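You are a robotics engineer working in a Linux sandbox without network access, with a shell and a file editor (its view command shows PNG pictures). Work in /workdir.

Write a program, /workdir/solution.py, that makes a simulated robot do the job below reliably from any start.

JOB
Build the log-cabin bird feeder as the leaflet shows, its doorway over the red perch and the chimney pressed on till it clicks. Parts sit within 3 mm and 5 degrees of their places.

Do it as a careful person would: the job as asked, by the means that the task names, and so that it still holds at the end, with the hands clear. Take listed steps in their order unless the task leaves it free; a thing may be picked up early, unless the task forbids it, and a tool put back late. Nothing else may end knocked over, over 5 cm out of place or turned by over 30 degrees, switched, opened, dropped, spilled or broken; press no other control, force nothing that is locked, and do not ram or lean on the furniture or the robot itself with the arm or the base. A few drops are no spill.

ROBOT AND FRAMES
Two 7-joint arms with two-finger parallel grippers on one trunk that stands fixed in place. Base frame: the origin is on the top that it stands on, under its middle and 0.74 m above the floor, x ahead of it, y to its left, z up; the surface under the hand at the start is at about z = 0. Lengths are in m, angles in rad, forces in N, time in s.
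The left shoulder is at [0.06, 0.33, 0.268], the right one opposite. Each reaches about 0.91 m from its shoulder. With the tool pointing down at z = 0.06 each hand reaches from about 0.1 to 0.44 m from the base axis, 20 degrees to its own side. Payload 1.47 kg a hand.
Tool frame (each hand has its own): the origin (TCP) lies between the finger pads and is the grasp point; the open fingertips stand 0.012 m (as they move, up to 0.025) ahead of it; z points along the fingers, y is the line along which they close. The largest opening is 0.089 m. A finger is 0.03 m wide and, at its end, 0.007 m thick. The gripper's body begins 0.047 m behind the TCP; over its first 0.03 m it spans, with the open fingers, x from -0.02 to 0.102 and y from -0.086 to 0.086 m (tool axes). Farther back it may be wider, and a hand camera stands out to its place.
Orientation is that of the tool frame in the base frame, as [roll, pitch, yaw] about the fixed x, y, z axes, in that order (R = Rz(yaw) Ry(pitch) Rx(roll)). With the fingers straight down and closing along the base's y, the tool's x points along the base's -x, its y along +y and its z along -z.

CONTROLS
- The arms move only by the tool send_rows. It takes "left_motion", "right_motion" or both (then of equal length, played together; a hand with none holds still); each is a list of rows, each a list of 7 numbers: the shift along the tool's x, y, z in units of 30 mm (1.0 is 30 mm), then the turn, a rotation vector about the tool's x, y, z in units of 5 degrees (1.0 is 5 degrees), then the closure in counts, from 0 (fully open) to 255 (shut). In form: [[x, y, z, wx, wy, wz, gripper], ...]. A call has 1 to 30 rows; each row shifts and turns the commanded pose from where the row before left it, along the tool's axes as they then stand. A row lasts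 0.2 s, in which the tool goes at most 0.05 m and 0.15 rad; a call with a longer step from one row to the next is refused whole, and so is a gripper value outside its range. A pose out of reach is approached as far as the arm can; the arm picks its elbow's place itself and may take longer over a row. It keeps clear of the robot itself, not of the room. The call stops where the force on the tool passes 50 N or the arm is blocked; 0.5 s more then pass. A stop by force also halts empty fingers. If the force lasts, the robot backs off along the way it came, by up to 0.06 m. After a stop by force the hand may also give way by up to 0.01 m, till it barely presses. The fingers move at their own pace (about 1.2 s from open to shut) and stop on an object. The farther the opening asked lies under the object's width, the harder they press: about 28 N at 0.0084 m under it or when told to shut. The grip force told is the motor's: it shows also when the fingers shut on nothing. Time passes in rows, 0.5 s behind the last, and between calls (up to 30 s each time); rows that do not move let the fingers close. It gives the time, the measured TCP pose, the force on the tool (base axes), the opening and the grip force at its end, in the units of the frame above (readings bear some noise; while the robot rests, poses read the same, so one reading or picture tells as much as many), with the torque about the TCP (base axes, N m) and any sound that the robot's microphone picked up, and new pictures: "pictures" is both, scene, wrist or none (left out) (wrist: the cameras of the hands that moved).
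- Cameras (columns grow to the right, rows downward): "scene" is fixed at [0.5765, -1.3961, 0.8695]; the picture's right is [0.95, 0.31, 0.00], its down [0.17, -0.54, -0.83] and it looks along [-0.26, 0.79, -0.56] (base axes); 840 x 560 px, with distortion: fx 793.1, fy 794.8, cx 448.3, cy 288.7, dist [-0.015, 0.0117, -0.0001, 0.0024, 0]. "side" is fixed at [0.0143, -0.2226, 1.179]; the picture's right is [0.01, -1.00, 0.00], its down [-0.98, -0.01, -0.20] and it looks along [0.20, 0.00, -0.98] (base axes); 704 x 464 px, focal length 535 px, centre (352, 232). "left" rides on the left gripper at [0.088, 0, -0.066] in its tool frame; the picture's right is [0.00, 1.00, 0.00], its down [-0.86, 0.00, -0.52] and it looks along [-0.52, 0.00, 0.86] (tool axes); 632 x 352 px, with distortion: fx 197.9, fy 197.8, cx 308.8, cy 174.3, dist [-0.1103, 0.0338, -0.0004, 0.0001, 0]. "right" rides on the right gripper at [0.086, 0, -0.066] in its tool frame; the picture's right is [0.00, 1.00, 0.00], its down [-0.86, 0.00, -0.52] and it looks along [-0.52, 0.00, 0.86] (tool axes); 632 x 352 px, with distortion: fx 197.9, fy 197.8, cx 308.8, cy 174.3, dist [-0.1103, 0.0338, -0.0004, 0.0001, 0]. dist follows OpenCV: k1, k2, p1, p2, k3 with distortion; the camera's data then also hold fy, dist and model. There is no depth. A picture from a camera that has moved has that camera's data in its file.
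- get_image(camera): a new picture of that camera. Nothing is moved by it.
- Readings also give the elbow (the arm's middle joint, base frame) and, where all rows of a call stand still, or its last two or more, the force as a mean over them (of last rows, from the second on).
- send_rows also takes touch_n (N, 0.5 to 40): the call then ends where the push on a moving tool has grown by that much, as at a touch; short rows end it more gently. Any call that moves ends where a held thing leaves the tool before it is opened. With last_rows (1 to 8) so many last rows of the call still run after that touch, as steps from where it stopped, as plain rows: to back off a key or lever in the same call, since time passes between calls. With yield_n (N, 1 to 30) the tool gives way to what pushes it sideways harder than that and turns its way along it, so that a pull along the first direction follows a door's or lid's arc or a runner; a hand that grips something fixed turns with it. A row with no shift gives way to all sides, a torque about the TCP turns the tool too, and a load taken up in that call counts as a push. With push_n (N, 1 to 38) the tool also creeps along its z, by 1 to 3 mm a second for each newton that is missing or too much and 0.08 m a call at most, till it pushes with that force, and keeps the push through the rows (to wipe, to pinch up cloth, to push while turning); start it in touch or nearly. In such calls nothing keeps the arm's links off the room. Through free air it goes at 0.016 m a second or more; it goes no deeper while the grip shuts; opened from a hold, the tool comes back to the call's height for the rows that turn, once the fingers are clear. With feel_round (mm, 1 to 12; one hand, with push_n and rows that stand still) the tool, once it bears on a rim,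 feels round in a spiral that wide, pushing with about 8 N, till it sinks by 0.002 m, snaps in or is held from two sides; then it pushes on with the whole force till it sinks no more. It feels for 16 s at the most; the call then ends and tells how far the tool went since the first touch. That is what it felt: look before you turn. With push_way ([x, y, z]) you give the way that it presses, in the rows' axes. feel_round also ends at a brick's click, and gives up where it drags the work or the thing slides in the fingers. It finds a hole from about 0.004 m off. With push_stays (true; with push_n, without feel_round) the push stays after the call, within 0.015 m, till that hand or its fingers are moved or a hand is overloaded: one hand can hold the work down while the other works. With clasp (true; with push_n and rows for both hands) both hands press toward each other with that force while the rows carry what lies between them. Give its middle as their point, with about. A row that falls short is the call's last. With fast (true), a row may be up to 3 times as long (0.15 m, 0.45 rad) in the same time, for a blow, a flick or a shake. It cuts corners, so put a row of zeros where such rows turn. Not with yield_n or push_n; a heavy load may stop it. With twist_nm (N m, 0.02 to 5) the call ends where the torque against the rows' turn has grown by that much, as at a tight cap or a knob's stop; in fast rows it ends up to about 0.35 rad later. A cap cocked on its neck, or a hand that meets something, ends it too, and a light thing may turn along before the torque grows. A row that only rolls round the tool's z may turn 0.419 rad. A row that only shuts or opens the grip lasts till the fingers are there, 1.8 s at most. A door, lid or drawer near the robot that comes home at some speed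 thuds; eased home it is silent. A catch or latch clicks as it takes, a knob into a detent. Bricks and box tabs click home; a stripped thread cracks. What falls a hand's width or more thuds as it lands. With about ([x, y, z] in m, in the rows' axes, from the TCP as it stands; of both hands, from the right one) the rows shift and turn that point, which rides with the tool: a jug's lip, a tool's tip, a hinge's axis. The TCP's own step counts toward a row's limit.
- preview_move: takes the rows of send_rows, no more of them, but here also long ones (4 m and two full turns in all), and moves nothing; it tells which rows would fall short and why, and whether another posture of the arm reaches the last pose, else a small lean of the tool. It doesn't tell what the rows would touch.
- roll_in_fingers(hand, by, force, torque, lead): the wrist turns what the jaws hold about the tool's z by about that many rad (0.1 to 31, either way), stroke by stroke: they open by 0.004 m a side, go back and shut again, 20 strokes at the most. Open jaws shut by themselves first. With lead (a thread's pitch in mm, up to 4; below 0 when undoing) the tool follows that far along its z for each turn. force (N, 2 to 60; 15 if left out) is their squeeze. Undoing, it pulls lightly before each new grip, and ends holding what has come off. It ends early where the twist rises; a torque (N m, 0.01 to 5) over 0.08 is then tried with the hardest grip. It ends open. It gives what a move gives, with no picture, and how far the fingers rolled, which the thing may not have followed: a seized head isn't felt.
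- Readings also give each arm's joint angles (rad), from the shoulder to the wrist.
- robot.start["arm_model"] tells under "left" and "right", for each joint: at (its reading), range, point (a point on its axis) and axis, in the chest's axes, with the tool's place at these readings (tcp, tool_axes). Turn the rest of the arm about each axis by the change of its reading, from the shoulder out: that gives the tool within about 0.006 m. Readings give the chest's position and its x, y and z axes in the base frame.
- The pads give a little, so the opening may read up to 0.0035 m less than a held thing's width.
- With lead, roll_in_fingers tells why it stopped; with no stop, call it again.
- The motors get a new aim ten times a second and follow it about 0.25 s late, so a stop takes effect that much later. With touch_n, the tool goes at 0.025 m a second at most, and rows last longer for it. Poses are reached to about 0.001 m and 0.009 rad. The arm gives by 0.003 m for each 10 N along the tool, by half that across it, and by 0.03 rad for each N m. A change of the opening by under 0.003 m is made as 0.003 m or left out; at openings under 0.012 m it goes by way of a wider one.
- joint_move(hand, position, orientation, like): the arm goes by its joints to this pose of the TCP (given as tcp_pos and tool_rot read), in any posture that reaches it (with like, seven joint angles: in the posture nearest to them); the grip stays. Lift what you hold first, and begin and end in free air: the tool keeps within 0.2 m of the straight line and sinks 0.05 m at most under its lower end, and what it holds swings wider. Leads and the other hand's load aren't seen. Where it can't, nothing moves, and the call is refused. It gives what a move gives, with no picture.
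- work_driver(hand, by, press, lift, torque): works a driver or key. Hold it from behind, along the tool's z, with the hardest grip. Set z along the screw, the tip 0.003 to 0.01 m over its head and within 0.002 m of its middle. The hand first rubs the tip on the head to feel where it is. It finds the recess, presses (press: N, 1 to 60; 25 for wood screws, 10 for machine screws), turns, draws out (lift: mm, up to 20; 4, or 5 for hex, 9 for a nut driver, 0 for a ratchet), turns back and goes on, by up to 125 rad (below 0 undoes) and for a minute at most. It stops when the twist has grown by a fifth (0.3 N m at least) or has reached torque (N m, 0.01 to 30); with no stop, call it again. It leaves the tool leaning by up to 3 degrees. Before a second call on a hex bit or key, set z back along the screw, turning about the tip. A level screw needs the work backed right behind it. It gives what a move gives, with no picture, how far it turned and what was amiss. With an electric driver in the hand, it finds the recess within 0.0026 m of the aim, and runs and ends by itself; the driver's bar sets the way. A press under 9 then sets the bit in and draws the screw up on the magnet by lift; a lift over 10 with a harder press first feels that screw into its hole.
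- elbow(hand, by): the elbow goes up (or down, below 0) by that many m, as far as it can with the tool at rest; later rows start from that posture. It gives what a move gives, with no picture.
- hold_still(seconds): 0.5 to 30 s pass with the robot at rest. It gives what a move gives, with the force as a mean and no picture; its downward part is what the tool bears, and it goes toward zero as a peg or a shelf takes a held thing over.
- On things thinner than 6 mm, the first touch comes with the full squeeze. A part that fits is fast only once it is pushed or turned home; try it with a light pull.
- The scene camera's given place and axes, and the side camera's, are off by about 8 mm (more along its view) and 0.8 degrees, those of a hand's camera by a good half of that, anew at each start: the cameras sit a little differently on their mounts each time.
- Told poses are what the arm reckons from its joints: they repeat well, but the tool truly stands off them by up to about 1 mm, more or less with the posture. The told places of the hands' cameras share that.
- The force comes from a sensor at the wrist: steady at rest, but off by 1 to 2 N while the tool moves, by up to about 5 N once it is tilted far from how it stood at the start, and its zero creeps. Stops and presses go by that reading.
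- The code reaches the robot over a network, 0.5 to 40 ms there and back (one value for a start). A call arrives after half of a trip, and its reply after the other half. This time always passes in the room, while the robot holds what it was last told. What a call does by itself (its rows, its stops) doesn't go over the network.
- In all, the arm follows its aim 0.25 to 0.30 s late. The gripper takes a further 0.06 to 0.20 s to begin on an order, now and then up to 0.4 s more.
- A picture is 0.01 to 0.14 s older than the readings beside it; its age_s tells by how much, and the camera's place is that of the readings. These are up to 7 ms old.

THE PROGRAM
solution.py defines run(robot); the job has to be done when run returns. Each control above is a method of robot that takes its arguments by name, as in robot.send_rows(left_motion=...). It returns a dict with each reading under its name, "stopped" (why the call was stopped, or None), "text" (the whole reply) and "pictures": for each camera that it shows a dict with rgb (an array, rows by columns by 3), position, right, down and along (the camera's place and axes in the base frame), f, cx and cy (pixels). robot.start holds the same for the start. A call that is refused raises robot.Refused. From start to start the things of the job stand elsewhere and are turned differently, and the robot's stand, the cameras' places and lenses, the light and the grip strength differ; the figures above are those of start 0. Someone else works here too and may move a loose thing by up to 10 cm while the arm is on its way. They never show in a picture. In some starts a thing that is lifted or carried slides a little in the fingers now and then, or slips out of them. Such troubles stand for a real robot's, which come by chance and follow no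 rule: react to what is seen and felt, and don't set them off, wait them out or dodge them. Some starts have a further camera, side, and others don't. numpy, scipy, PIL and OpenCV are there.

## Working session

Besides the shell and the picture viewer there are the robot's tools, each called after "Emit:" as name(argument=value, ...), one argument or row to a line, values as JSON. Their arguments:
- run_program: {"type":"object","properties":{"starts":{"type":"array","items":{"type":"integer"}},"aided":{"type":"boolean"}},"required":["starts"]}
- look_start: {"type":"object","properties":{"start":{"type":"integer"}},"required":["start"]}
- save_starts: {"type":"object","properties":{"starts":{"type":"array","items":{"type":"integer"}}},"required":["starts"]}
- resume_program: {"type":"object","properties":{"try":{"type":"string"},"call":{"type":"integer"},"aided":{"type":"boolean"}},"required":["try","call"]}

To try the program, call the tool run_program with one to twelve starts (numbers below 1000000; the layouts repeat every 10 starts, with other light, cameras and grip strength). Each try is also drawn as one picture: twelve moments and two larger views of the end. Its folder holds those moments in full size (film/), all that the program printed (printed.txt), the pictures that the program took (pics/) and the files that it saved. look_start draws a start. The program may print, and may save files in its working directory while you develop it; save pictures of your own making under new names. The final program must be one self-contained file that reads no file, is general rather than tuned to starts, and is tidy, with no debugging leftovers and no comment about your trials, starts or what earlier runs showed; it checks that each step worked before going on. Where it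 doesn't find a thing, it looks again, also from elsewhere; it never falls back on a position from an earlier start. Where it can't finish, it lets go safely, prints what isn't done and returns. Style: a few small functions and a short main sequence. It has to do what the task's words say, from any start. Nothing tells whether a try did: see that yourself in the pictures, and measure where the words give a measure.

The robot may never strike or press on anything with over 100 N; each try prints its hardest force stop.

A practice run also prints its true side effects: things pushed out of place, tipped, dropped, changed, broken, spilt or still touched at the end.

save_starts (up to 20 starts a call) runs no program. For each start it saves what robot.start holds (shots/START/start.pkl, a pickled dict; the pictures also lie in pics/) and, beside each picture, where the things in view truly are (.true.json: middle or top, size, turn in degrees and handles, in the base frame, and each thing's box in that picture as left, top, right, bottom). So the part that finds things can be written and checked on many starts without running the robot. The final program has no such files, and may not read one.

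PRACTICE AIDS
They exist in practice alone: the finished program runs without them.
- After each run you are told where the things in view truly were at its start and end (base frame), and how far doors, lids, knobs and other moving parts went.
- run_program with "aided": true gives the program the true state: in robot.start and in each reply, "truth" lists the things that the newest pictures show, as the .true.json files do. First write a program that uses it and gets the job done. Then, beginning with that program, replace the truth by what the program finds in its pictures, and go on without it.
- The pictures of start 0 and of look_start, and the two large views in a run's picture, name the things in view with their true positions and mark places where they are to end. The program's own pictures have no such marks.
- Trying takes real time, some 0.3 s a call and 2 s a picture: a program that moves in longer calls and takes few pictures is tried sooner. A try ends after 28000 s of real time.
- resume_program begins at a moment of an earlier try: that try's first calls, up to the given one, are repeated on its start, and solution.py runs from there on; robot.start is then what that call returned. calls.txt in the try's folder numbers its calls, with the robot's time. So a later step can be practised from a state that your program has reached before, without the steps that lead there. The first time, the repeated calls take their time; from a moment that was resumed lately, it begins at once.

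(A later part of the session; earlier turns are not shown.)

```bash
cd /workdir; ls -la . dev runs; cat dev/vis.py
```

```text
.:
total 40
drwxr-xr-x  8 agent agent 4096 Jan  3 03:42 .
drwxr-xr-x 22 root  root  4096 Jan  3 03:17 ..
drwxr-xr-x  2 agent agent 4096 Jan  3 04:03 dev
drwxr-xr-x  2 agent agent 4096 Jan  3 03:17 pics
drwxr-xr-x 13 agent agent 4096 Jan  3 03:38 runs
drwxr-xr-x 22 agent agent 4096 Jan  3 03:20 shots
-rw-r--r--  1 agent agent 3866 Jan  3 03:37 solution.py
drwxr-xr-x  3 agent agent 4096 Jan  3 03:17 start0
drwxr-xr-x  2 agent agent 4096 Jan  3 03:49 v

dev:
total 80
drwxr-xr-x 2 agent agent  4096 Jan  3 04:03 .
drwxr-xr-x 8 agent agent  4096 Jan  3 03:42 ..
-rw-r--r-- 1 agent agent  1060 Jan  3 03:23 cam.py
-rw-r--r-- 1 agent agent  1981 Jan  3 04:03 dbg.py
-rw-r--r-- 1 agent agent  1063 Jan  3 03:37 e1.py
-rw-r--r-- 1 agent agent   701 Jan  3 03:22 lay.py
-rw-r--r-- 1 agent agent   967 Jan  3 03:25 leaf.py
-rw-r--r-- 1 agent agent   782 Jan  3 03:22 mont.py
-rw-r--r-- 1 agent agent  7493 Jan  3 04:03 parts.py
-rw-r--r-- 1 agent agent  1479 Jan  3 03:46 t1.py
-rw-r--r-- 1 agent agent   849 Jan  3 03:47 t2.py
-rw-r--r-- 1 agent agent  2199 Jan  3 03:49 t3.py
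-rw-r--r-- 1 agent agent  1906 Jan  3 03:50 t4.py
-rw-r--r-- 1 agent agent  1082 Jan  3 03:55 t5.py
-rw-r--r-- 1 agent agent  1207 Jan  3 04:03 t6.py
-rw-r--r-- 1 agent agent 12260 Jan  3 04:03 vis.py
-rw-r--r-- 1 agent agent  2803 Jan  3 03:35 xlib.py

runs:
total 52
drwxr-xr-x 13 agent agent 4096 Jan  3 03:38 .
drwxr-xr-x  8 agent agent 4096 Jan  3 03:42 ..
drwxr-xr-x  3 agent agent 4096 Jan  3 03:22 002_start2
drwxr-xr-x  4 agent agent 4096 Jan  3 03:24 003_start2
drwxr-xr-x  4 agent agent 4096 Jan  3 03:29 004_start2
drwxr-xr-x  4 agent agent 4096 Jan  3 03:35 005_start3
drwxr-xr-x  4 agent agent 4096 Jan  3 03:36 006_start3
drwxr-xr-x  4 agent agent 4096 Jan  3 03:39 007_start0
drwxr-xr-x  4 agent agent 4096 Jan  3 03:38 007_start1
drwxr-xr-x  4 agent agent 4096 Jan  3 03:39 007_start4
drwxr-xr-x  4 agent agent 4096 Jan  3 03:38 007_start6
drwxr-xr-x  4 agent agent 4096 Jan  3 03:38 007_start8
drwxr-xr-x  4 agent agent 4096 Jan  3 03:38 007_start9
"""Builds the log-cabin bird feeder with two arms, guided by the hand cameras and the wrist force."""
from dataclasses import dataclass
from functools import cached_property, lru_cache

import cv2
import numpy as np
from scipy.ndimage import map_coordinates
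from scipy.spatial import ConvexHull
from scipy.spatial.transform import Rotation


# ---------------------------------------------------------------- frames

def frame(shift=(0, 0, 0), turn=(0, 0, 0)):
    """A 4 x 4 pose from a shift and a rotation vector."""
    pose = np.eye(4)
    pose[:3, :3] = Rotation.from_rotvec(turn).as_matrix()
    pose[:3, 3] = shift
    return pose


def flat(x, y, z=0.0, yaw=0.0):
    return frame((x, y, z), (0, 0, yaw))


def apply(pose, points):
    return np.asarray(points) @ pose[:3, :3].T + pose[:3, 3]


def yaw_of(pose):
    return np.arctan2(pose[1, 0], pose[0, 0])


def turn_of(pose):
    return Rotation.from_matrix(pose[:3, :3]).as_rotvec()


inv = np.linalg.inv
norm = np.linalg.norm


# ---------------------------------------------------------------- shapes

def box(xs, ys, zs):
    return np.array([(x, y, z) for x in xs for y in ys for z in zs])


def prism(section, xs):
    """A section in (y, z), drawn out along x."""
    return np.array([(x, y, z) for x in xs for y, z in section])


def round_body(x, y, *rims):
    """An upright round body through its rims, each (radius, z)."""
    angles = np.linspace(0, 2 * np.pi, 20, endpoint=False)
    return np.array([(x + r * np.cos(a), y + r * np.sin(a), z) for r, z in rims for a in angles])


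class Shape:
    """Convex solids, with points along their edges to be matched with a picture's edges."""

    def __init__(self, *solids, spacing=0.004):
        self.planes, rows = [], []
        for corners in solids:
            hull = ConvexHull(corners)
            self.planes.append(np.unique(hull.equations.round(6), axis=0))
            normals = hull.equations[:, :3]
            for i, neighbours in enumerate(hull.neighbors):
                for k, j in enumerate(neighbours):
                    if j > i and normals[i] @ normals[j] < 0.9999:
                        a, b = corners[np.delete(hull.simplices[i], k)]
                        count = max(1, round(norm(b - a) / spacing))
                        for share in (np.arange(count) + 0.5) / count:
                            rows.append((a + share * (b - a), (b - a) / count, normals[i], normals[j]))
        self.points, self.along, self.face_a, self.face_b = np.array(rows).transpose(1, 0, 2)

    def hides(self, eye, points, margin):
        """Which points have one of the solids, grown by margin, between them and the eye."""
        hidden = np.zeros(len(points), bool)
        for planes in self.planes:
            start = points @ planes[:, :3].T + planes[:, 3] - margin
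            slope = (eye - points) @ planes[:, :3].T
            cross = -start / np.where(np.abs(slope) < 1e-12, 1e-12, slope)
            enter = np.where(slope < 0, cross, 0).max(axis=1)
            leave = np.where(slope >= 0, cross, 1).min(axis=1)
            hidden |= np.maximum(enter, 0) < np.minimum(leave, 1)
        return hidden

    def distance(self, points):
        """How far each point is at least from the shape; below zero inside it."""
        return np.min([(points @ planes[:, :3].T + planes[:, 3]).max(1) for planes in self.planes], axis=0)

    def visible_edges(self, eye):
        """Edge points that lie on the outline or on a sharp crease, seen from the eye."""
        to_eye = eye - self.points
        a, b = (self.face_a * to_eye).sum(1) > 0, (self.face_b * to_eye).sum(1) > 0
        sharp = (self.face_a * self.face_b).sum(1) < 0.5
        chosen = np.flatnonzero((a != b) | (a & b & sharp))
        return chosen[~self.hides(eye, self.points[chosen], -0.0002)]


# ---------------------------------------------------------------- pictures

# Ranges of warmth, greenness and lightness.
TINTS = {
    "table": ((-0.4, 0.15), (-0.06, 0.06), (-1.2, 1.0)),
    "orange": ((0.72, 1.8), (0.03, 0.25), (-0.6, 1.0)),
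    "brown": ((0.55, 1.6), (-0.14, -0.015), (-1.2, 0.1)),
    "red": ((0.65, 3.0), (-0.9, -0.2), (-2.5, 0.6)),
    "seeds": ((0.35, 0.85), (-0.04, 0.1), (-1.6, -0.15)),
    "white": ((0.2, 0.5), (-0.05, 0.05), (0.15, 1.5)),
    "beige": ((0.45, 0.75), (0.0, 0.1), (-0.6, 0.6)),
    "green": ((0.1, 0.9), (0.11, 0.5), (-2.0, 0.3)),
}


class View:
    """One picture, with the camera's pose and the things known to stand in front of it."""

    def __init__(self, picture, mount=np.eye(4), blockers=()):
        self.rgb = cv2.GaussianBlur(picture["rgb"].astype(np.float32), (0, 0), 0.7)
        axes = np.array([picture[k] for k in ("right", "down", "along")]).T
        self.told = frame(picture["position"], Rotation.from_matrix(axes).as_rotvec())
        self.pose = self.told @ mount
        self.focal = np.array([picture["f"], picture.get("fy", picture["f"])])
        self.centre = np.array([picture["cx"], picture["cy"]])
        self.dist = picture.get("dist", np.zeros(5))
        self.blockers = list(blockers)

    def project(self, points, pose=None):
        local = apply(inv(self.pose if pose is None else pose), points)
        x, y = np.moveaxis(np.clip(local[..., :2] / np.maximum(local[..., 2:], 1e-3), -3, 3), -1, 0)
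        k1, k2, p1, p2, k3 = self.dist
        r2 = x * x + y * y
        gain = 1 + r2 * (k1 + r2 * (k2 + r2 * k3))
        bent = (x * gain + 2 * p1 * x * y + p2 * (r2 + 2 * x * x), y * gain + p1 * (r2 + 2 * y * y) + 2 * p2 * x * y)
        return np.stack(bent, -1) * self.focal + self.centre

    def shows(self, points, border=4):
        pixels = self.project(points)
        shown = ((pixels > border) & (pixels < np.array(self.rgb.shape[1::-1]) - 1 - border)).all(-1)
        for shape, pose, margin in self.blockers:
            back = inv(pose)
            shown &= ~shape.hides(apply(back, self.pose[:3, 3]), apply(back, points), margin)
        return shown

    @cached_property
    def tints(self):
        """Each pixel's warmth, greenness and lightness, against those of the blue table top."""
        spots = box(np.arange(0.1, 0.5, 0.01), np.arange(-0.8, 0.35, 0.01), [0])
        seen = self.colours(self.project(spots[self.shows(spots)])) + 4
        blueness = seen[:, 2] / seen[:, 0]
        table = np.median(seen[blueness >= np.percentile(blueness, 70)], axis=0)
        red, green, blue = np.moveaxis(np.log((self.rgb + 4) / table), -1, 0)
        return np.stack([red - blue, green - (red + blue) / 2, (red + green + blue) / 3], -1)

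    def likeness(self, tint, points):
        """How well the picture has that tint, from 0 to 1, where it shows the points."""
        low, high = np.array(TINTS[tint]).T
        beyond = np.maximum(np.maximum(low - self.tints, self.tints - high), 0) / (0.1, 0.035, 0.2)
        column, row = np.moveaxis(np.rint(self.project(points)).astype(int), -1, 0)
        fits = np.pad(np.exp(-(beyond ** 2).sum(-1)), 1)
        return fits[np.clip(row + 1, 0, fits.shape[0] - 1), np.clip(column + 1, 0, fits.shape[1] - 1)]

    def colours(self, pixels):
        where = [pixels[..., 1], pixels[..., 0]]
        return np.stack([map_coordinates(self.rgb[..., c], where, order=1, mode="nearest") for c in range(3)], -1)


STEP = 0.25


def edge_strength(view, pixels, normals, reach):
    """How sharply the colour changes at each quarter pixel along the normals."""
    offsets = np.arange(-reach - 3 * STEP, reach + 3.5 * STEP, STEP)
    line = pixels[:, None] + offsets[:, None] * normals[:, None]
    side = normals[:, None, ::-1] * (1, -1)
    profile = sum(view.colours(line + k * side) for k in (-1, 0, 1)) / 3
    change = norm(profile[:, 6:] - profile[:, :-6], axis=-1)
    return offsets[3:-3], change / (profile.mean((1, 2))[:, None] + 60)


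def match_edges(view, shape, pose, reach, sweep=0):
    """Pairs a shape's edge points with the picture's edges, after a common shift of up to sweep pixels.

    Gives the points, the pixels where they are seen, the edges' normals and a weight for each."""
    chosen = shape.visible_edges(apply(inv(pose), view.pose[:3, 3]))
    chosen = chosen[view.shows(apply(pose, shape.points[chosen]))]
    points = shape.points[chosen]
    if not len(points):
        return points, np.zeros((0, 2)), np.zeros((0, 2)), np.zeros(0)
    pixels = view.project(apply(pose, points))
    ahead = (view.project(apply(pose, points + 0.01 * shape.along[chosen])) - pixels) * 100
    lengths = norm(ahead, axis=1) + 1e-9
    normals, room = ahead[:, ::-1] * (1, -1) / lengths[:, None], np.minimum(lengths / 3, 1)
    if sweep:
        offsets, strength = edge_strength(view, pixels, normals, 1.5 * sweep)
        shifts = np.mgrid[-sweep:sweep + 0.1, -sweep:sweep + 0.1].reshape(2, -1).T
        columns = np.rint((normals @ shifts.T - offsets[0]) / STEP).astype(int)
        total = room @ np.take_along_axis(np.minimum(strength, 0.3), columns, 1)
        pixels = pixels + shifts[total.argmax()]
    offsets, strength = edge_strength(view, pixels, normals, reach)
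    left, middle, right = strength[:, :-2], strength[:, 1:-1], strength[:, 2:]
    peaks = middle * (middle >= left) * (middle > right) * np.exp(-(offsets[1:-1] / reach) ** 2)
    at = np.arange(len(points)), peaks.argmax(1)
    fine = 0.5 * (left[at] - right[at]) / np.minimum(left[at] - 2 * middle[at] + right[at], -1e-9)
    found = offsets[1:-1][at[1]] + STEP * np.clip(fine, -1, 1)
    weights = room * np.clip((middle[at] * (peaks[at] > 0) - 0.04) / 0.16, 0, 1)
    return points, pixels + found[:, None] * normals, normals, weights


def edge_misses(view, match, pose, camera=None):
    points, pixels, normals, _ = match
    return ((view.project(apply(pose, points), camera) - pixels) * normals).sum(1)


def solve(misses, weights, spreads, start):
    """The offsets, each expected within its spread, that best remove the misses; outliers count little."""
    free = np.flatnonzero(spreads)
    x = np.array(start, float)
    for scale in (4, 2, 1, 0.7, 0.5, 0.5):
        miss = misses(x)
        slopes = np.array([(misses(x + 1e-5 * np.eye(len(x))[k]) - miss) / 1e-5 for k in free]).T
        trust = weights / (1 + (miss / scale) ** 2)
        prior = np.asarray(spreads)[free] ** -2.0
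        x[free] -= np.linalg.solve(slopes.T @ (trust[:, None] * slopes) + np.diag(prior),
                                   slopes.T @ (trust * miss) + prior * x[free])
    return x


def support(views, shape, pose):
    """The share of a shape's edge points that lie on an edge in the pictures, and how many are in view."""
    good = []
    for view in views:
        match = match_edges(view, shape, pose, 2.0)
        good.extend((np.abs(edge_misses(view, match, pose)) < 1.0) & (match[3] > 0.02))
    return (np.mean(good) if good else 0.0), len(good)


def fit(views, shape, guess, spreads, sweep=6, reaches=(4, 3, 2, 1.5)):
    """Moves a shape from the guess till its edges lie on those of the pictures."""
    def moved(x):
        return guess @ frame(x[:3], x[3:])

    def misses(x):
        return np.concatenate([edge_misses(view, match, moved(x)) for view, match in zip(views, matches)])

    x = np.zeros(6)
    for reach in reaches:
        matches = [match_edges(view, shape, moved(x), reach, sweep) for view in views]
        x, sweep = solve(misses, np.concatenate([match[3] for match in matches]), spreads, x), 0
    return moved(x)


def fit_mount(views, shape, guess):
    """Finds how a hand camera truly sits on its mount, and a shape's pose, from several views of it."""
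    def moved(x):
        return guess @ flat(x[6], x[7], 0, x[8])

    def misses(x):
        mount = frame(x[:3], x[3:6])
        return np.concatenate([edge_misses(view, match, moved(x), view.told @ mount)
                               for view, match in zip(views, matches)])

    x = np.zeros(9)
    for reach, sweep in ((4, 16), (4, 8), (3, 3), (2, 0), (1.5, 0), (1.5, 0)):
        matches = [match_edges(view, shape, moved(x), reach, sweep) for view in views]
        x = solve(misses, np.concatenate([match[3] for match in matches]), [0.005] * 3 + [0.01] * 3 + [0.02, 0.02, 0.1], x)
        for view in views:
            view.pose = view.told @ frame(x[:3], x[3:6])
    return frame(x[:3], x[3:6]), moved(x)
```

```bash
cd /workdir; cat dev/parts.py; echo ------; cat dev/xlib.py; echo ------; cat dev/e1.py; echo -----; cat dev/t1.py; echo -----; cat dev/t3.py; echo ----; cat dev/dbg.py; echo ----; cat dev/t6.py
```

```text
from vis import *  # DEV


# ---------------------------------------------------------------- the kit
# Each part's frame lies under its middle, with x along its length. The floor's lies between the pegs, x away from the perch.

PLATE_TOP, COURSE, PEG_TOP, RING_TOP = 0.012, 0.02, 0.132, 0.02
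PEG_X, PEG_Y = 0.05, 0.07
GABLE_APEX, ROOF_APEX, RIDGE_TOP, STUD_TOP = 0.07, 0.06, 0.08, 0.095


@dataclass(eq=False)
class Kind:
    name: str
    shape: Shape
    patches: list            # (points, tint, weight): where the part shows which colours, and where it must not
    period: float            # the turn about the upright after which it looks the same; 0 if round
    width: float = 0.0       # between the fingers
    grasps: tuple = ()       # (shift along it, height of the TCP, tilt); only the first suits building


@dataclass(eq=False)
class Part:
    kind: Kind
    pose: np.ndarray


def spread(limit, count):
    return np.linspace(-limit, limit, count)


def disc(x, radius, z):
    return round_body(x, 0, (radius, z), (radius, z + 0.0002))


def rim(radius, z):
    return round_body(0, 0, (radius, z))


def log_kind(name, half, hole, tint, grasps):
    section = [(side * y, z) for side in (-1, 1) for y, z in ((0.0075, 0), (0.0117, 0.005), (0.0117, 0.015), (0.0075, COURSE))]
    shape = Shape(prism(section, (-half, half)), disc(-hole, 0.0045, COURSE), disc(hole, 0.0045, COURSE))
    top = box([*spread(hole - 0.012, 8), -half + 0.005, half - 0.005], (-0.005, 0.005), [COURSE])
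    around = np.vstack([box(spread(half, 6), (-0.02, 0.02), [0.01]), box((-half - 0.01, half + 0.01), spread(0.005, 3), [0.01])])
    return Kind(name, shape, [(top, tint, 1), (around, tint, -1)], np.pi, 0.024, grasps)


def gable_kind():
    outline = ((-0.075, 0), (0.075, 0), (-0.075, 0.021), (0.075, 0.021), (0, GABLE_APEX))
    shape = Shape(np.array([(x, y, z) for x, z in outline for y in (-0.01, 0.01)]))
    top = np.array([(x, y, GABLE_APEX - 0.003 - 0.65 * abs(x)) for x in spread(0.069, 9) for y in (-0.006, 0.006)])
    foot = box(spread(0.069, 5), (-0.006, 0.006), [0.003])
    ends = box((-0.088, 0.088), spread(0.006, 3), [0.015])
    return Kind("gable", shape, [(np.vstack([top, foot]), "red", 1), (ends, "red", -0.5)], np.pi, 0.02, ((0, 0.066, 0),))


def roof_kind():
    panels = [prism([(side * 0.0922, 0.0045), (side * 0.0895, 0), (0, 0.065), (0, ROOF_APEX)], (-0.105, 0.105)) for side in (-1, 1)]
    shape = Shape(*panels, box((-0.105, 0.105), (-0.015, 0.015), (0.055, RIDGE_TOP)),
                  round_body(0, 0, (0.0045, RIDGE_TOP), (0.0045, STUD_TOP)))
    tiles = np.array([(x, y, 0.065 - 0.66 * abs(y)) for x in spread(0.095, 5) for y in (-0.08, -0.045, 0.045, 0.08)])
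    ridge = box(spread(0.098, 8), (-0.008, 0.008), [RIDGE_TOP])
    return Kind("roof", shape, [(tiles, "green", 0.6), (ridge, "brown", 0.4), (ridge, "green", -0.5)], np.pi, 0.03, ((0, 0.089, 0),))


def floor_kind():
    pegs = [round_body(x, y, (0.004, PLATE_TOP), (0.004, PEG_TOP - 0.004), (0.0022, PEG_TOP - 0.001))
            for x in (-PEG_X, PEG_X) for y in (-PEG_Y, PEG_Y)]
    shape = Shape(box((-0.1, 0.075), (-0.11, 0.11), (0, PLATE_TOP)), box((-0.1, -0.09), (-0.11, 0.11), (PLATE_TOP, 0.023)),
                  *pegs, disc(0, 0.0316, 0.018), disc(0, 0.0268, 0.0183), spacing=0.006)
    plate = box((-0.075, -0.04, 0.04, 0.068), spread(0.103, 5), [PLATE_TOP])
    perch = box([-0.095], spread(0.103, 9), [0.023])
    return Kind("floor", shape, [(plate, "beige", 0.5), (perch, "red", 0.5)], 2 * np.pi)


FLOOR, GABLE, ROOF = floor_kind(), gable_kind(), roof_kind()
LONG_LOG = log_kind("long log", 0.095, PEG_Y, "orange", ((0.035, 0.03, 0.2), (0.03, 0.033, -0.4), (-0.03, 0.033, 0.4)))
SHORT_LOG = log_kind("short log", 0.075, PEG_X, "brown", ((0, 0.028, 0), (0.03, 0.033, -0.4), (-0.03, 0.033, 0.4)))
BLOCK = Kind("door block", Shape(round_body(0, 0, (0.014, 0), (0.014, COURSE)), disc(0, 0.0045, COURSE)),
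             [(rim(0.01, COURSE), "red", 1), (rim(0.027, 0.01), "red", -1)], 0, 0.028, ((0, 0.034, 0),))
CUP = Kind("seed cup", Shape(round_body(0, 0, (0.025, 0), (0.025, 0.04))),
           [(np.vstack([rim(0.008, 0.04), rim(0.019, 0.04)]), "seeds", 1), (rim(0.034, 0.04), "seeds", -0.7)], 0, 0.05, ((0, 0.04, 0),))
CHIMNEY = Kind("chimney", Shape(round_body(0, 0, (0.014, 0), (0.014, 0.035)), round_body(0, 0, (0.017, 0.035), (0.017, 0.04)), disc(0, 0.009, 0.04)),
               [(rim(0.0135, 0.04), "white", 1), (rim(0.003, 0.04), "white", -0.7), (rim(0.03, 0.03), "white", -0.7)], 0, 0.034, ((0, 0.04, 0),))
LOOSE_KINDS = (CUP, LONG_LOG, SHORT_LOG, BLOCK, GABLE, ROOF, CHIMNEY)


# ---------------------------------------------------------------- finding things

ON_TABLE = (0.01, 0.01, 0, 0, 0, 0.1)


def colour_scores(view, kind, places):
    """How well the picture's colours suit the part standing at each place (x, y, yaw)."""
    x, y, yaw = np.asarray(places).T[..., None]
    total = 0
    for points, tint, weight in kind.patches:
        u, v, z = points.T
        world = np.stack([x + u * np.cos(yaw) - v * np.sin(yaw), y + u * np.sin(yaw) + v * np.cos(yaw), z + 0 * x], -1)
        total = total + weight * view.likeness(tint, world).mean(1)
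    return total


def candidates(view, kind, middle, radius):
    """The places within a radius where the colours suit the part, the best first."""
    points, tint, _ = kind.patches[0]
    pitch = 0.008 if kind in (FLOOR, ROOF) else 0.004
    steps = np.arange(-radius, radius, pitch)
    spots = box(middle[0] + steps, middle[1] + steps, [0])
    spots = spots[(spots[:, 0] > -0.03) & (spots[:, 0] < 0.7) & (spots[:, 1] > -0.9) & (spots[:, 1] < 0.42)]
    core = rim(0.045 if kind is ROOF else norm(points[:, :2], axis=1).min(), points[:, 2].max() - (0.03 if kind is ROOF else 0))
    spots = spots[view.likeness(tint, spots[:, None] + core[::2]).mean(1) > 0.25]
    places = box(np.arange(len(spots)), [0], np.arange(0, kind.period + 1e-3, 0.07)).reshape(-1, 3)
    places[:, :2] = spots[places[:, 0].astype(int), :2]
    scores = np.concatenate([colour_scores(view, kind, chunk) for chunk in np.array_split(places, len(places) // 20000 + 1)])
    while len(scores) and scores.max() > 0.5:
        best = places[scores.argmax()]
        yield flat(best[0], best[1], 0, best[2])
        scores[norm(places[:, :2] - best[:2], axis=1) < (0.1 if kind in (FLOOR, ROOF) else 0.018)] = 0


def find(view, kind, middle=None, radius=0.36):
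    """The parts of a kind that stand on the table and are in full view."""
    found = []
    middle = view.pose[:2, 3] if middle is None else middle
    for guess, _ in zip(candidates(view, kind, middle, radius), range(12)):
        pose = fit([view], kind.shape, guess, ON_TABLE[:5] + (0.1 * bool(kind.period),), sweep=3)
        share, _ = support([view], kind.shape, pose)
        colour = colour_scores(view, kind, [(*pose[:2, 3], yaw_of(pose))])[0]
        shown = view.shows(apply(pose, kind.shape.points)).mean()
        LOGS.append((kind.name, pose, share, colour, shown))  # DEV
        if share > 0.55 and colour > 0.5 and shown > 0.75:
            found.append((share + colour, Part(kind, pose)))
    kept = []
    for _, part in sorted(found, key=lambda entry: -entry[0]):
        if not any(overlap(part, other) for other in kept):
            kept.append(part)
    return kept


def overlap(part, other):
    return other.kind.shape.distance(apply(inv(other.pose) @ part.pose, np.vstack([part.kind.shape.points, (0, 0, 0.01)]))).min() < -0.003
LOGS = []  # DEV
------
import numpy as np, cv2, pickle
from scipy.spatial.transform import Rotation as Rot
CAM_P=np.array([0.087,0,-0.066]); CAM_A=np.array([-0.5177,0,0.8556])
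SH={'left':np.array([0.06,0.33]),'right':np.array([0.06,-0.33])}
def ori(psi,tilt=0.0):
    """psi: azimuth of tool x (camera side). tilt>0: the camera side rises"""
    return Rot.from_euler('z',psi)*Rot.from_euler('y',-tilt)*Rot.from_euler('x',np.pi)
class X:
    v=True
    def __init__(s,robot):
        s.r=robot; s.last=robot.start; s.g={'left':0,'right':0}; s.n=0
        s.cmd={h:s.state(h) for h in SH}
    def pose(s,h):
        return np.array(s.last[h+'_tcp_pos']), Rot.from_euler('xyz',s.last[h+'_tool_rot'])
    def state(s,h):
        p,R=s.pose(h); ax=R.as_matrix(); psi=np.arctan2(ax[1,1],ax[0,1])+np.pi/2
        th=np.arctan2(*(p[:2]-SH[h])[::-1]); q7=s.last[h+'_joint angles'][6]*(1 if h=='left' else -1)
        psi+=2*np.pi*np.round((th+q7-psi)/2/np.pi)
        return np.array([*p,psi,np.arcsin(np.clip(ax[2,0],-1,1))])
    def rows(s,h,wps,step=0.04,turn=0.12):
        a=s.cmd[h]; p,R=a[:3],ori(*a[3:]); rows=[]
        for b in wps:
            b=np.array(list(b)+[0]*(5-len(b)),float)
            n=int(max(1,np.ceil(np.linalg.norm((b-a)[:3])/step),np.ceil(np.linalg.norm((b-a)[3:])/turn)))
            for i in range(1,n+1):
                c=a+(b-a)*i/n; Q=ori(*c[3:])
                rows.append([*(R.inv().apply(c[:3]-p)/0.03),*((R.inv()*Q).as_rotvec()/np.radians(5)),s.g[h]])
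                p,R=c[:3],Q
            a=b
        return [[float(v) for v in r] for r in rows]
    def go(s,h,*wps,step=0.04,turn=0.12,**kw):
        rows=s.rows(h,wps,step,turn)
        for i in range(0,len(rows),30):
            s.last=s.r.send_rows(**{h+'_motion':rows[i:i+30]},**kw)
            if s.last['stopped']: print('STOP',s.last['stopped']); break
        s.cmd[h]=np.array(list(wps[-1])+[0]*(5-len(wps[-1])),float); p,R=s.pose(h)
        e=(p-s.cmd[h][:3])*1000; er=(R*ori(*s.cmd[h][3:]).inv()).as_rotvec()*1000
        print(h,'at',s.cmd[h].round(3),'err',e.round(1),er.round(0),'F',s.last[h+'_wrist_force'],*(['q',s.last[h+'_joint angles']] if s.v else []))
        if s.last['stopped'] or np.abs(e).max()>4: s.cmd[h]=s.state(h)
        return s.last
    def pre(s,h,*wps):
        r=s.r.preview_move(**{h+'_motion':s.rows(h,wps,0.3,1.0)}); print('PRE',h,wps[-1],r['text'][:400]); return r
    def grip(s,h,g):
        s.g[h]=g
        s.last=s.r.send_rows(**{h+'_motion':[[0,0,0,0,0,0,g]]})
        print(h,'g',g,'gap',s.last[h+'_finger_gap'],s.last[h+'_grasp_force'])
    def shot(s,cam):
        r=s.r.get_image(camera=cam); return r['pictures'][cam]
    def camto(s,h,target,dist,psi,tilt=0,**kw):
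        R=ori(psi,tilt); c=np.array(target)-dist*R.apply(CAM_A)
        return s.go(h,(*(c-R.apply(CAM_P)),psi,tilt),**kw)
------
def run(robot):
    x=X(robot); pi=np.pi; x.v=True; log=[]
    def view(h,tag,*wps):
        x.go(h,*wps,wps[-1]); r=robot.get_image(camera=h)
        log.append(dict(tag=tag,h=h,pic=r['pictures'][h],truth=r.get('truth'),pose=x.pose(h)))
    x.go('right',(0.2,-0.65,0.28,-pi/2,0.0))
    view('left','survey',(0.27,0.2,0.28,-pi/2,0.3))
    view('left','survey',(0.27,0.05,0.28,-pi/2,0.3))
    view('left','base',(0.3,-0.2,0.26,-pi/2,0.2))
    view('left','base',(0.26,-0.295,0.18,-pi/2,0.2))
    view('left','base',(0.355,-0.295,0.18,-pi/2,0.2))
    view('left','base',(0.3,-0.26,0.19,0,0.1))
    view('left','base',(0.3,-0.24,0.19,pi/2-0.3,0.1))
    x.go('left',(0.3,0.2,0.25,-pi/2,0))
    view('right','survey',(0.29,-0.62,0.28,-pi/2,0.2))
    view('right','survey',(0.29,-0.47,0.28,-pi/2,0.2))
    view('right','base',(0.3,-0.26,0.2,-pi/2,0.1))
    view('right','base',(0.305,-0.33,0.18,0,0))
    view('right','base',(0.305,-0.19,0.18,0,0))
    view('right','base',(0.3,-0.24,0.2,pi/2,0.1))
    pickle.dump(log,open('log.pkl','wb'))
    print('\n'*40,'.'*1500)
-----
from dbg import *
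import pickle,time
# floor frame: x away from the perch, y along the perch
def floor(x0=-0.095,x1=0.075,hy=0.11,t=0.012,pw=0.010,ph=0.010,px=-0.095,ro=0.031,rh=0.005,top=0.132,sx=0.05,sy=0.07,pr=0.004):
    pegs=[round_body(x,y,(pr,t),(pr,top-0.002),(pr-0.001,top)) for x in (-sx,sx) for y in (-sy,sy)]
    return Shape(box((x0,x1),(-hy,hy),(0,t)),box((px,px+pw),(-hy,hy),(t,t+ph)),*pegs,round_body(0,0,(ro,t),(ro,t+rh)))
def hand(gap):
    g=gap/2; a=np.arcsin((g-0.009)/0.055); tip=0.055*np.cos(a)-0.03
    S=[box((-0.03,0.03),(-0.06,0.06),(-0.15,-0.047))]
    for s in (-1,1):
        S.append(box((-0.016,0.016),(s*g,s*(g+0.013)),(tip-0.045,tip)))
        S.append(prism([(s*g,tip-0.04),(s*(g+0.014),tip-0.035),(s*(g+0.05),tip-0.075),(s*0.02,-0.06)],(-0.016,0.016)))
    return Shape(*S,spacing=1)
H=hand(0.0888)
def views_of(s,h,tag):
    L=pickle.load(open(f'../runs/007_start{s}/log.pkl','rb'))
    return [View(e['pic'],blockers=[(H,frame(e['pose'][0],e['pose'][1].as_rotvec()),0.005)]) for e in L if e['h']==h and e['tag']==tag]
if __name__=='__main__':
  F=floor(); out=[]
  for s in (0,1,4,6,8,9):
    for h in ('left','right'):
        V=views_of(s,h,'base'); t=time.time()
        M,P=fit_mount(V,F,flat(0.3,-0.26))
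        print(s,h,M[:3,3]*1000,turn_of(M)*1000,P[:2,3],np.degrees(yaw_of(P)).round(2),support(V,F,P),round(time.time()-t,1))
        if s==1 and h=='left': out+=[draw(v,[(F,P)],3) for v in V[1:]]
  mont(out,2,'../v/a.png',1,['']*9)
-----
from t1 import *
def floor():
    t=0.012; pegs=[round_body(x,y,(0.004,t),(0.004,0.128),(0.0022,0.131)) for x in (-0.05,0.05) for y in (-0.07,0.07)]
    return Shape(box((-0.1,0.075),(-0.11,0.11),(0,t)),box((-0.1,-0.09),(-0.11,0.11),(t,0.023)),*pegs,round_body(0,0,(0.0316,0.018),(0.0316,0.0183)),round_body(0,0,(0.0268,0.0183),(0.0268,0.0186)),spacing=0.006)
def roof(L,w,ez,th,az,bl,bw,bt,sr,st):
    th=max(th,0.001); pan=[prism([(s*w,ez),(s*(w-0.003),ez-th),(0,az),(0,az-th*1.17)],(-L,L)) for s in (-1,1)]
    return Shape(*pan,box((-bl,bl),(-bw,bw),(az-0.01,bt)),round_body(0,0,(max(sr,0.001),bt),(max(sr,0.001),st)))
def gable(L,w,sh,top):
    return Shape(np.array([(x,y,z) for y in (-w,w) for x,z in ((-L,0),(L,0),(-L,sh),(L,sh),(0,top))]))
def log(L,w,h,cy,cz,hx,hr):
    sec=[(s*y,z) for s in (-1,1) for y,z in ((w-cy,0),(w,cz),(w,h-cz),(w-cy,h))]
    return Shape(prism(sec,(-L,L)),*[round_body(x,0,(hr,h),(hr,h+0.0002)) for x in (-hx,hx)])
def truth(s,name):
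    L=pickle.load(open(f'../runs/007_start{s}/log.pkl','rb')); o={}
    for e in L:
        for t in (e['truth']['things'] if isinstance(e['truth'],dict) else e['truth'] or []):
            if t['name']==name: o[tuple(t['centre'])]=flat(*t['centre'][:2],0,np.radians(t['yaw']+(90 if 'gable' in name else 0)))
    return list(o.values())
FL=floor()
def calibrated(s,h):
    B=views_of(s,h,'base'); M,P=fit_mount(B,FL,flat(0.305,-0.26)); S=views_of(s,h,'survey')
    for v in S: v.pose=v.told@M
    return S,B,P
XY=[0.005,0.005,0,0,0,0.05]
if __name__=='__main__':
    rp=dict(L=0.105,w=0.092,ez=0.005,th=0.005,az=0.06,bl=0.105,bw=0.013,bt=0.08,sr=0.004,st=0.095)
    gp=dict(L=0.075,w=0.01,sh=0.025,top=0.07)
    C={s:calibrated(s,'right') for s in (0,1,4,6,8,9)}
    for it in range(2):
        rd=[(C[s][0]+C[s][1][:3],fit(C[s][0],roof(**rp),truth(s,'feeder roof')[0],XY)) for s in C]
        tune(roof,rp,rd,list(rp),step=0.001,n=4)
        gd=[(C[s][0],fit(C[s][0],gable(**gp),T,XY)) for s in C for T in truth(s,'feeder gable')]
        tune(gable,gp,gd,list(gp),step=0.001,n=4)
    S,B,P=C[1]
    out=[draw(v,[(roof(**rp),rd[1][1])]+[(gable(**gp),g[1]) for g in gd[2:4]],3) for v in S]
    mont(out,2,'../v/a.png',1,['']*9)
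----
from vis import *
from scipy.optimize import least_squares
from mont import mont
np.set_printoptions(precision=4,suppress=True,linewidth=200)
def draw(view,items,scale=3,crop=True,pad=15,rgb=None,meas=True):
    im=cv2.resize(np.clip(view.rgb if rgb is None else rgb,0,255).astype(np.uint8)[:,:,::-1],None,fx=scale,fy=scale,interpolation=cv2.INTER_CUBIC); allp=[]
    for shape,pose in items:
        m=match_edges(view,shape,pose,2.0)
        if not len(m[0]): continue
        px=view.project(apply(pose,m[0])); allp.append(px); e=edge_misses(view,m,pose)
        for p,w,ee in zip(px,m[3],e):
            c=(0,255,0) if (abs(ee)<1 and w>0.02) else (255,0,255)
            cv2.circle(im,tuple(np.rint(((p+.5)*scale-.5)*16).astype(int)),14,c,-1,cv2.LINE_AA,4)
    if crop and allp:
        a=np.vstack(allp); lo=np.maximum((a.min(0)-pad)*scale,0).astype(int); hi=((a.max(0)+pad)*scale).astype(int)
        im=im[lo[1]:hi[1],lo[0]:hi[0]]
    return im

def score(views,shape,pose):
    tot=0;W=0
    for v in views:
        ch=shape.visible_edges(apply(inv(pose),v.pose[:3,3])); ch=ch[v.shows(apply(pose,shape.points[ch]))]
        if not len(ch): continue
        px=v.project(apply(pose,shape.points[ch])); ah=(v.project(apply(pose,shape.points[ch]+0.01*shape.along[ch]))-px)*100
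        l=norm(ah,axis=1)+1e-9; n=ah[:,::-1]*(1,-1)/l[:,None]
        side=n[:,::-1]*(1,-1)
        a=v.colours(px+0.75*n); b=v.colours(px-0.75*n); c=v.colours(px)
        tot+=(norm(a-b,axis=1)/150)@l; W+=l.sum()
    return tot,W
def tune(make,par,data,keys,step=0.0005,n=5):
    for k in keys:
        vals=par[k]+step*np.arange(-n,n+1); sc=[]
        for x in vals:
            S=make(**{**par,k:x}); r=np.array([score(V,S,P) for V,P in data]).sum(0); sc.append(r[0]/r[1])
        sc=np.array(sc); i=int(sc.argmax()); x=vals[i]
        if 0<i<2*n: x+=step*0.5*(sc[i-1]-sc[i+1])/(sc[i-1]-2*sc[i]+sc[i+1])
        par[k]=x
    print({k:round(float(par[k])*1000,1) for k in keys},round(sc.max(),4))
----
from t3 import *
from parts import *
import parts,collections
NM={'long log':LONG_LOG,'short log':SHORT_LOG,'door block':BLOCK,'seed cup':CUP,'feeder chimney':CHIMNEY,'feeder gable':GABLE,'feeder roof':ROOF}
st=collections.defaultdict(list); t=time.time()
for s in (0,1,4,6,8,9):
  got=set()
  for h in ('left','right'):
    S,B,Pf=calibrated(s,h)
    if h=='left': print(s,[(p.pose[:2,3].round(3),round(yaw_of(p.pose),2)) for p in find(views_of(s,h,'base')[0],FLOOR)])
    for v in S:
        for n,k in NM.items():
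            parts.LOGS.clear(); F=find(v,k); T=truth(s,n)
            for _,P,sh,co,shown in parts.LOGS:
                d=[norm(P[:2,3]-t[:2,3]) for t in T]; ok=min(d)<0.005; kept=any(f.pose is P for f in F)
                if ok and kept: got.add((n,int(np.argmin(d))))
                if ok and shown>.75: st[n].append((min(d)*1000,sh,co))
                if kept and not ok: print('FALSE',s,h,n,P[:2,3],round(min(d),3),round(sh,2),round(co,2),round(shown,2))
  print(s,len(got),[(n,i) for n in NM for i in range(len(truth(s,n))) if (n,i) not in got],round(time.time()-t))
for n,a in st.items(): a=np.array(a); print(n,len(a),a.min(0).round(2),np.median(a,0).round(2),a.max(0).round(2))
```

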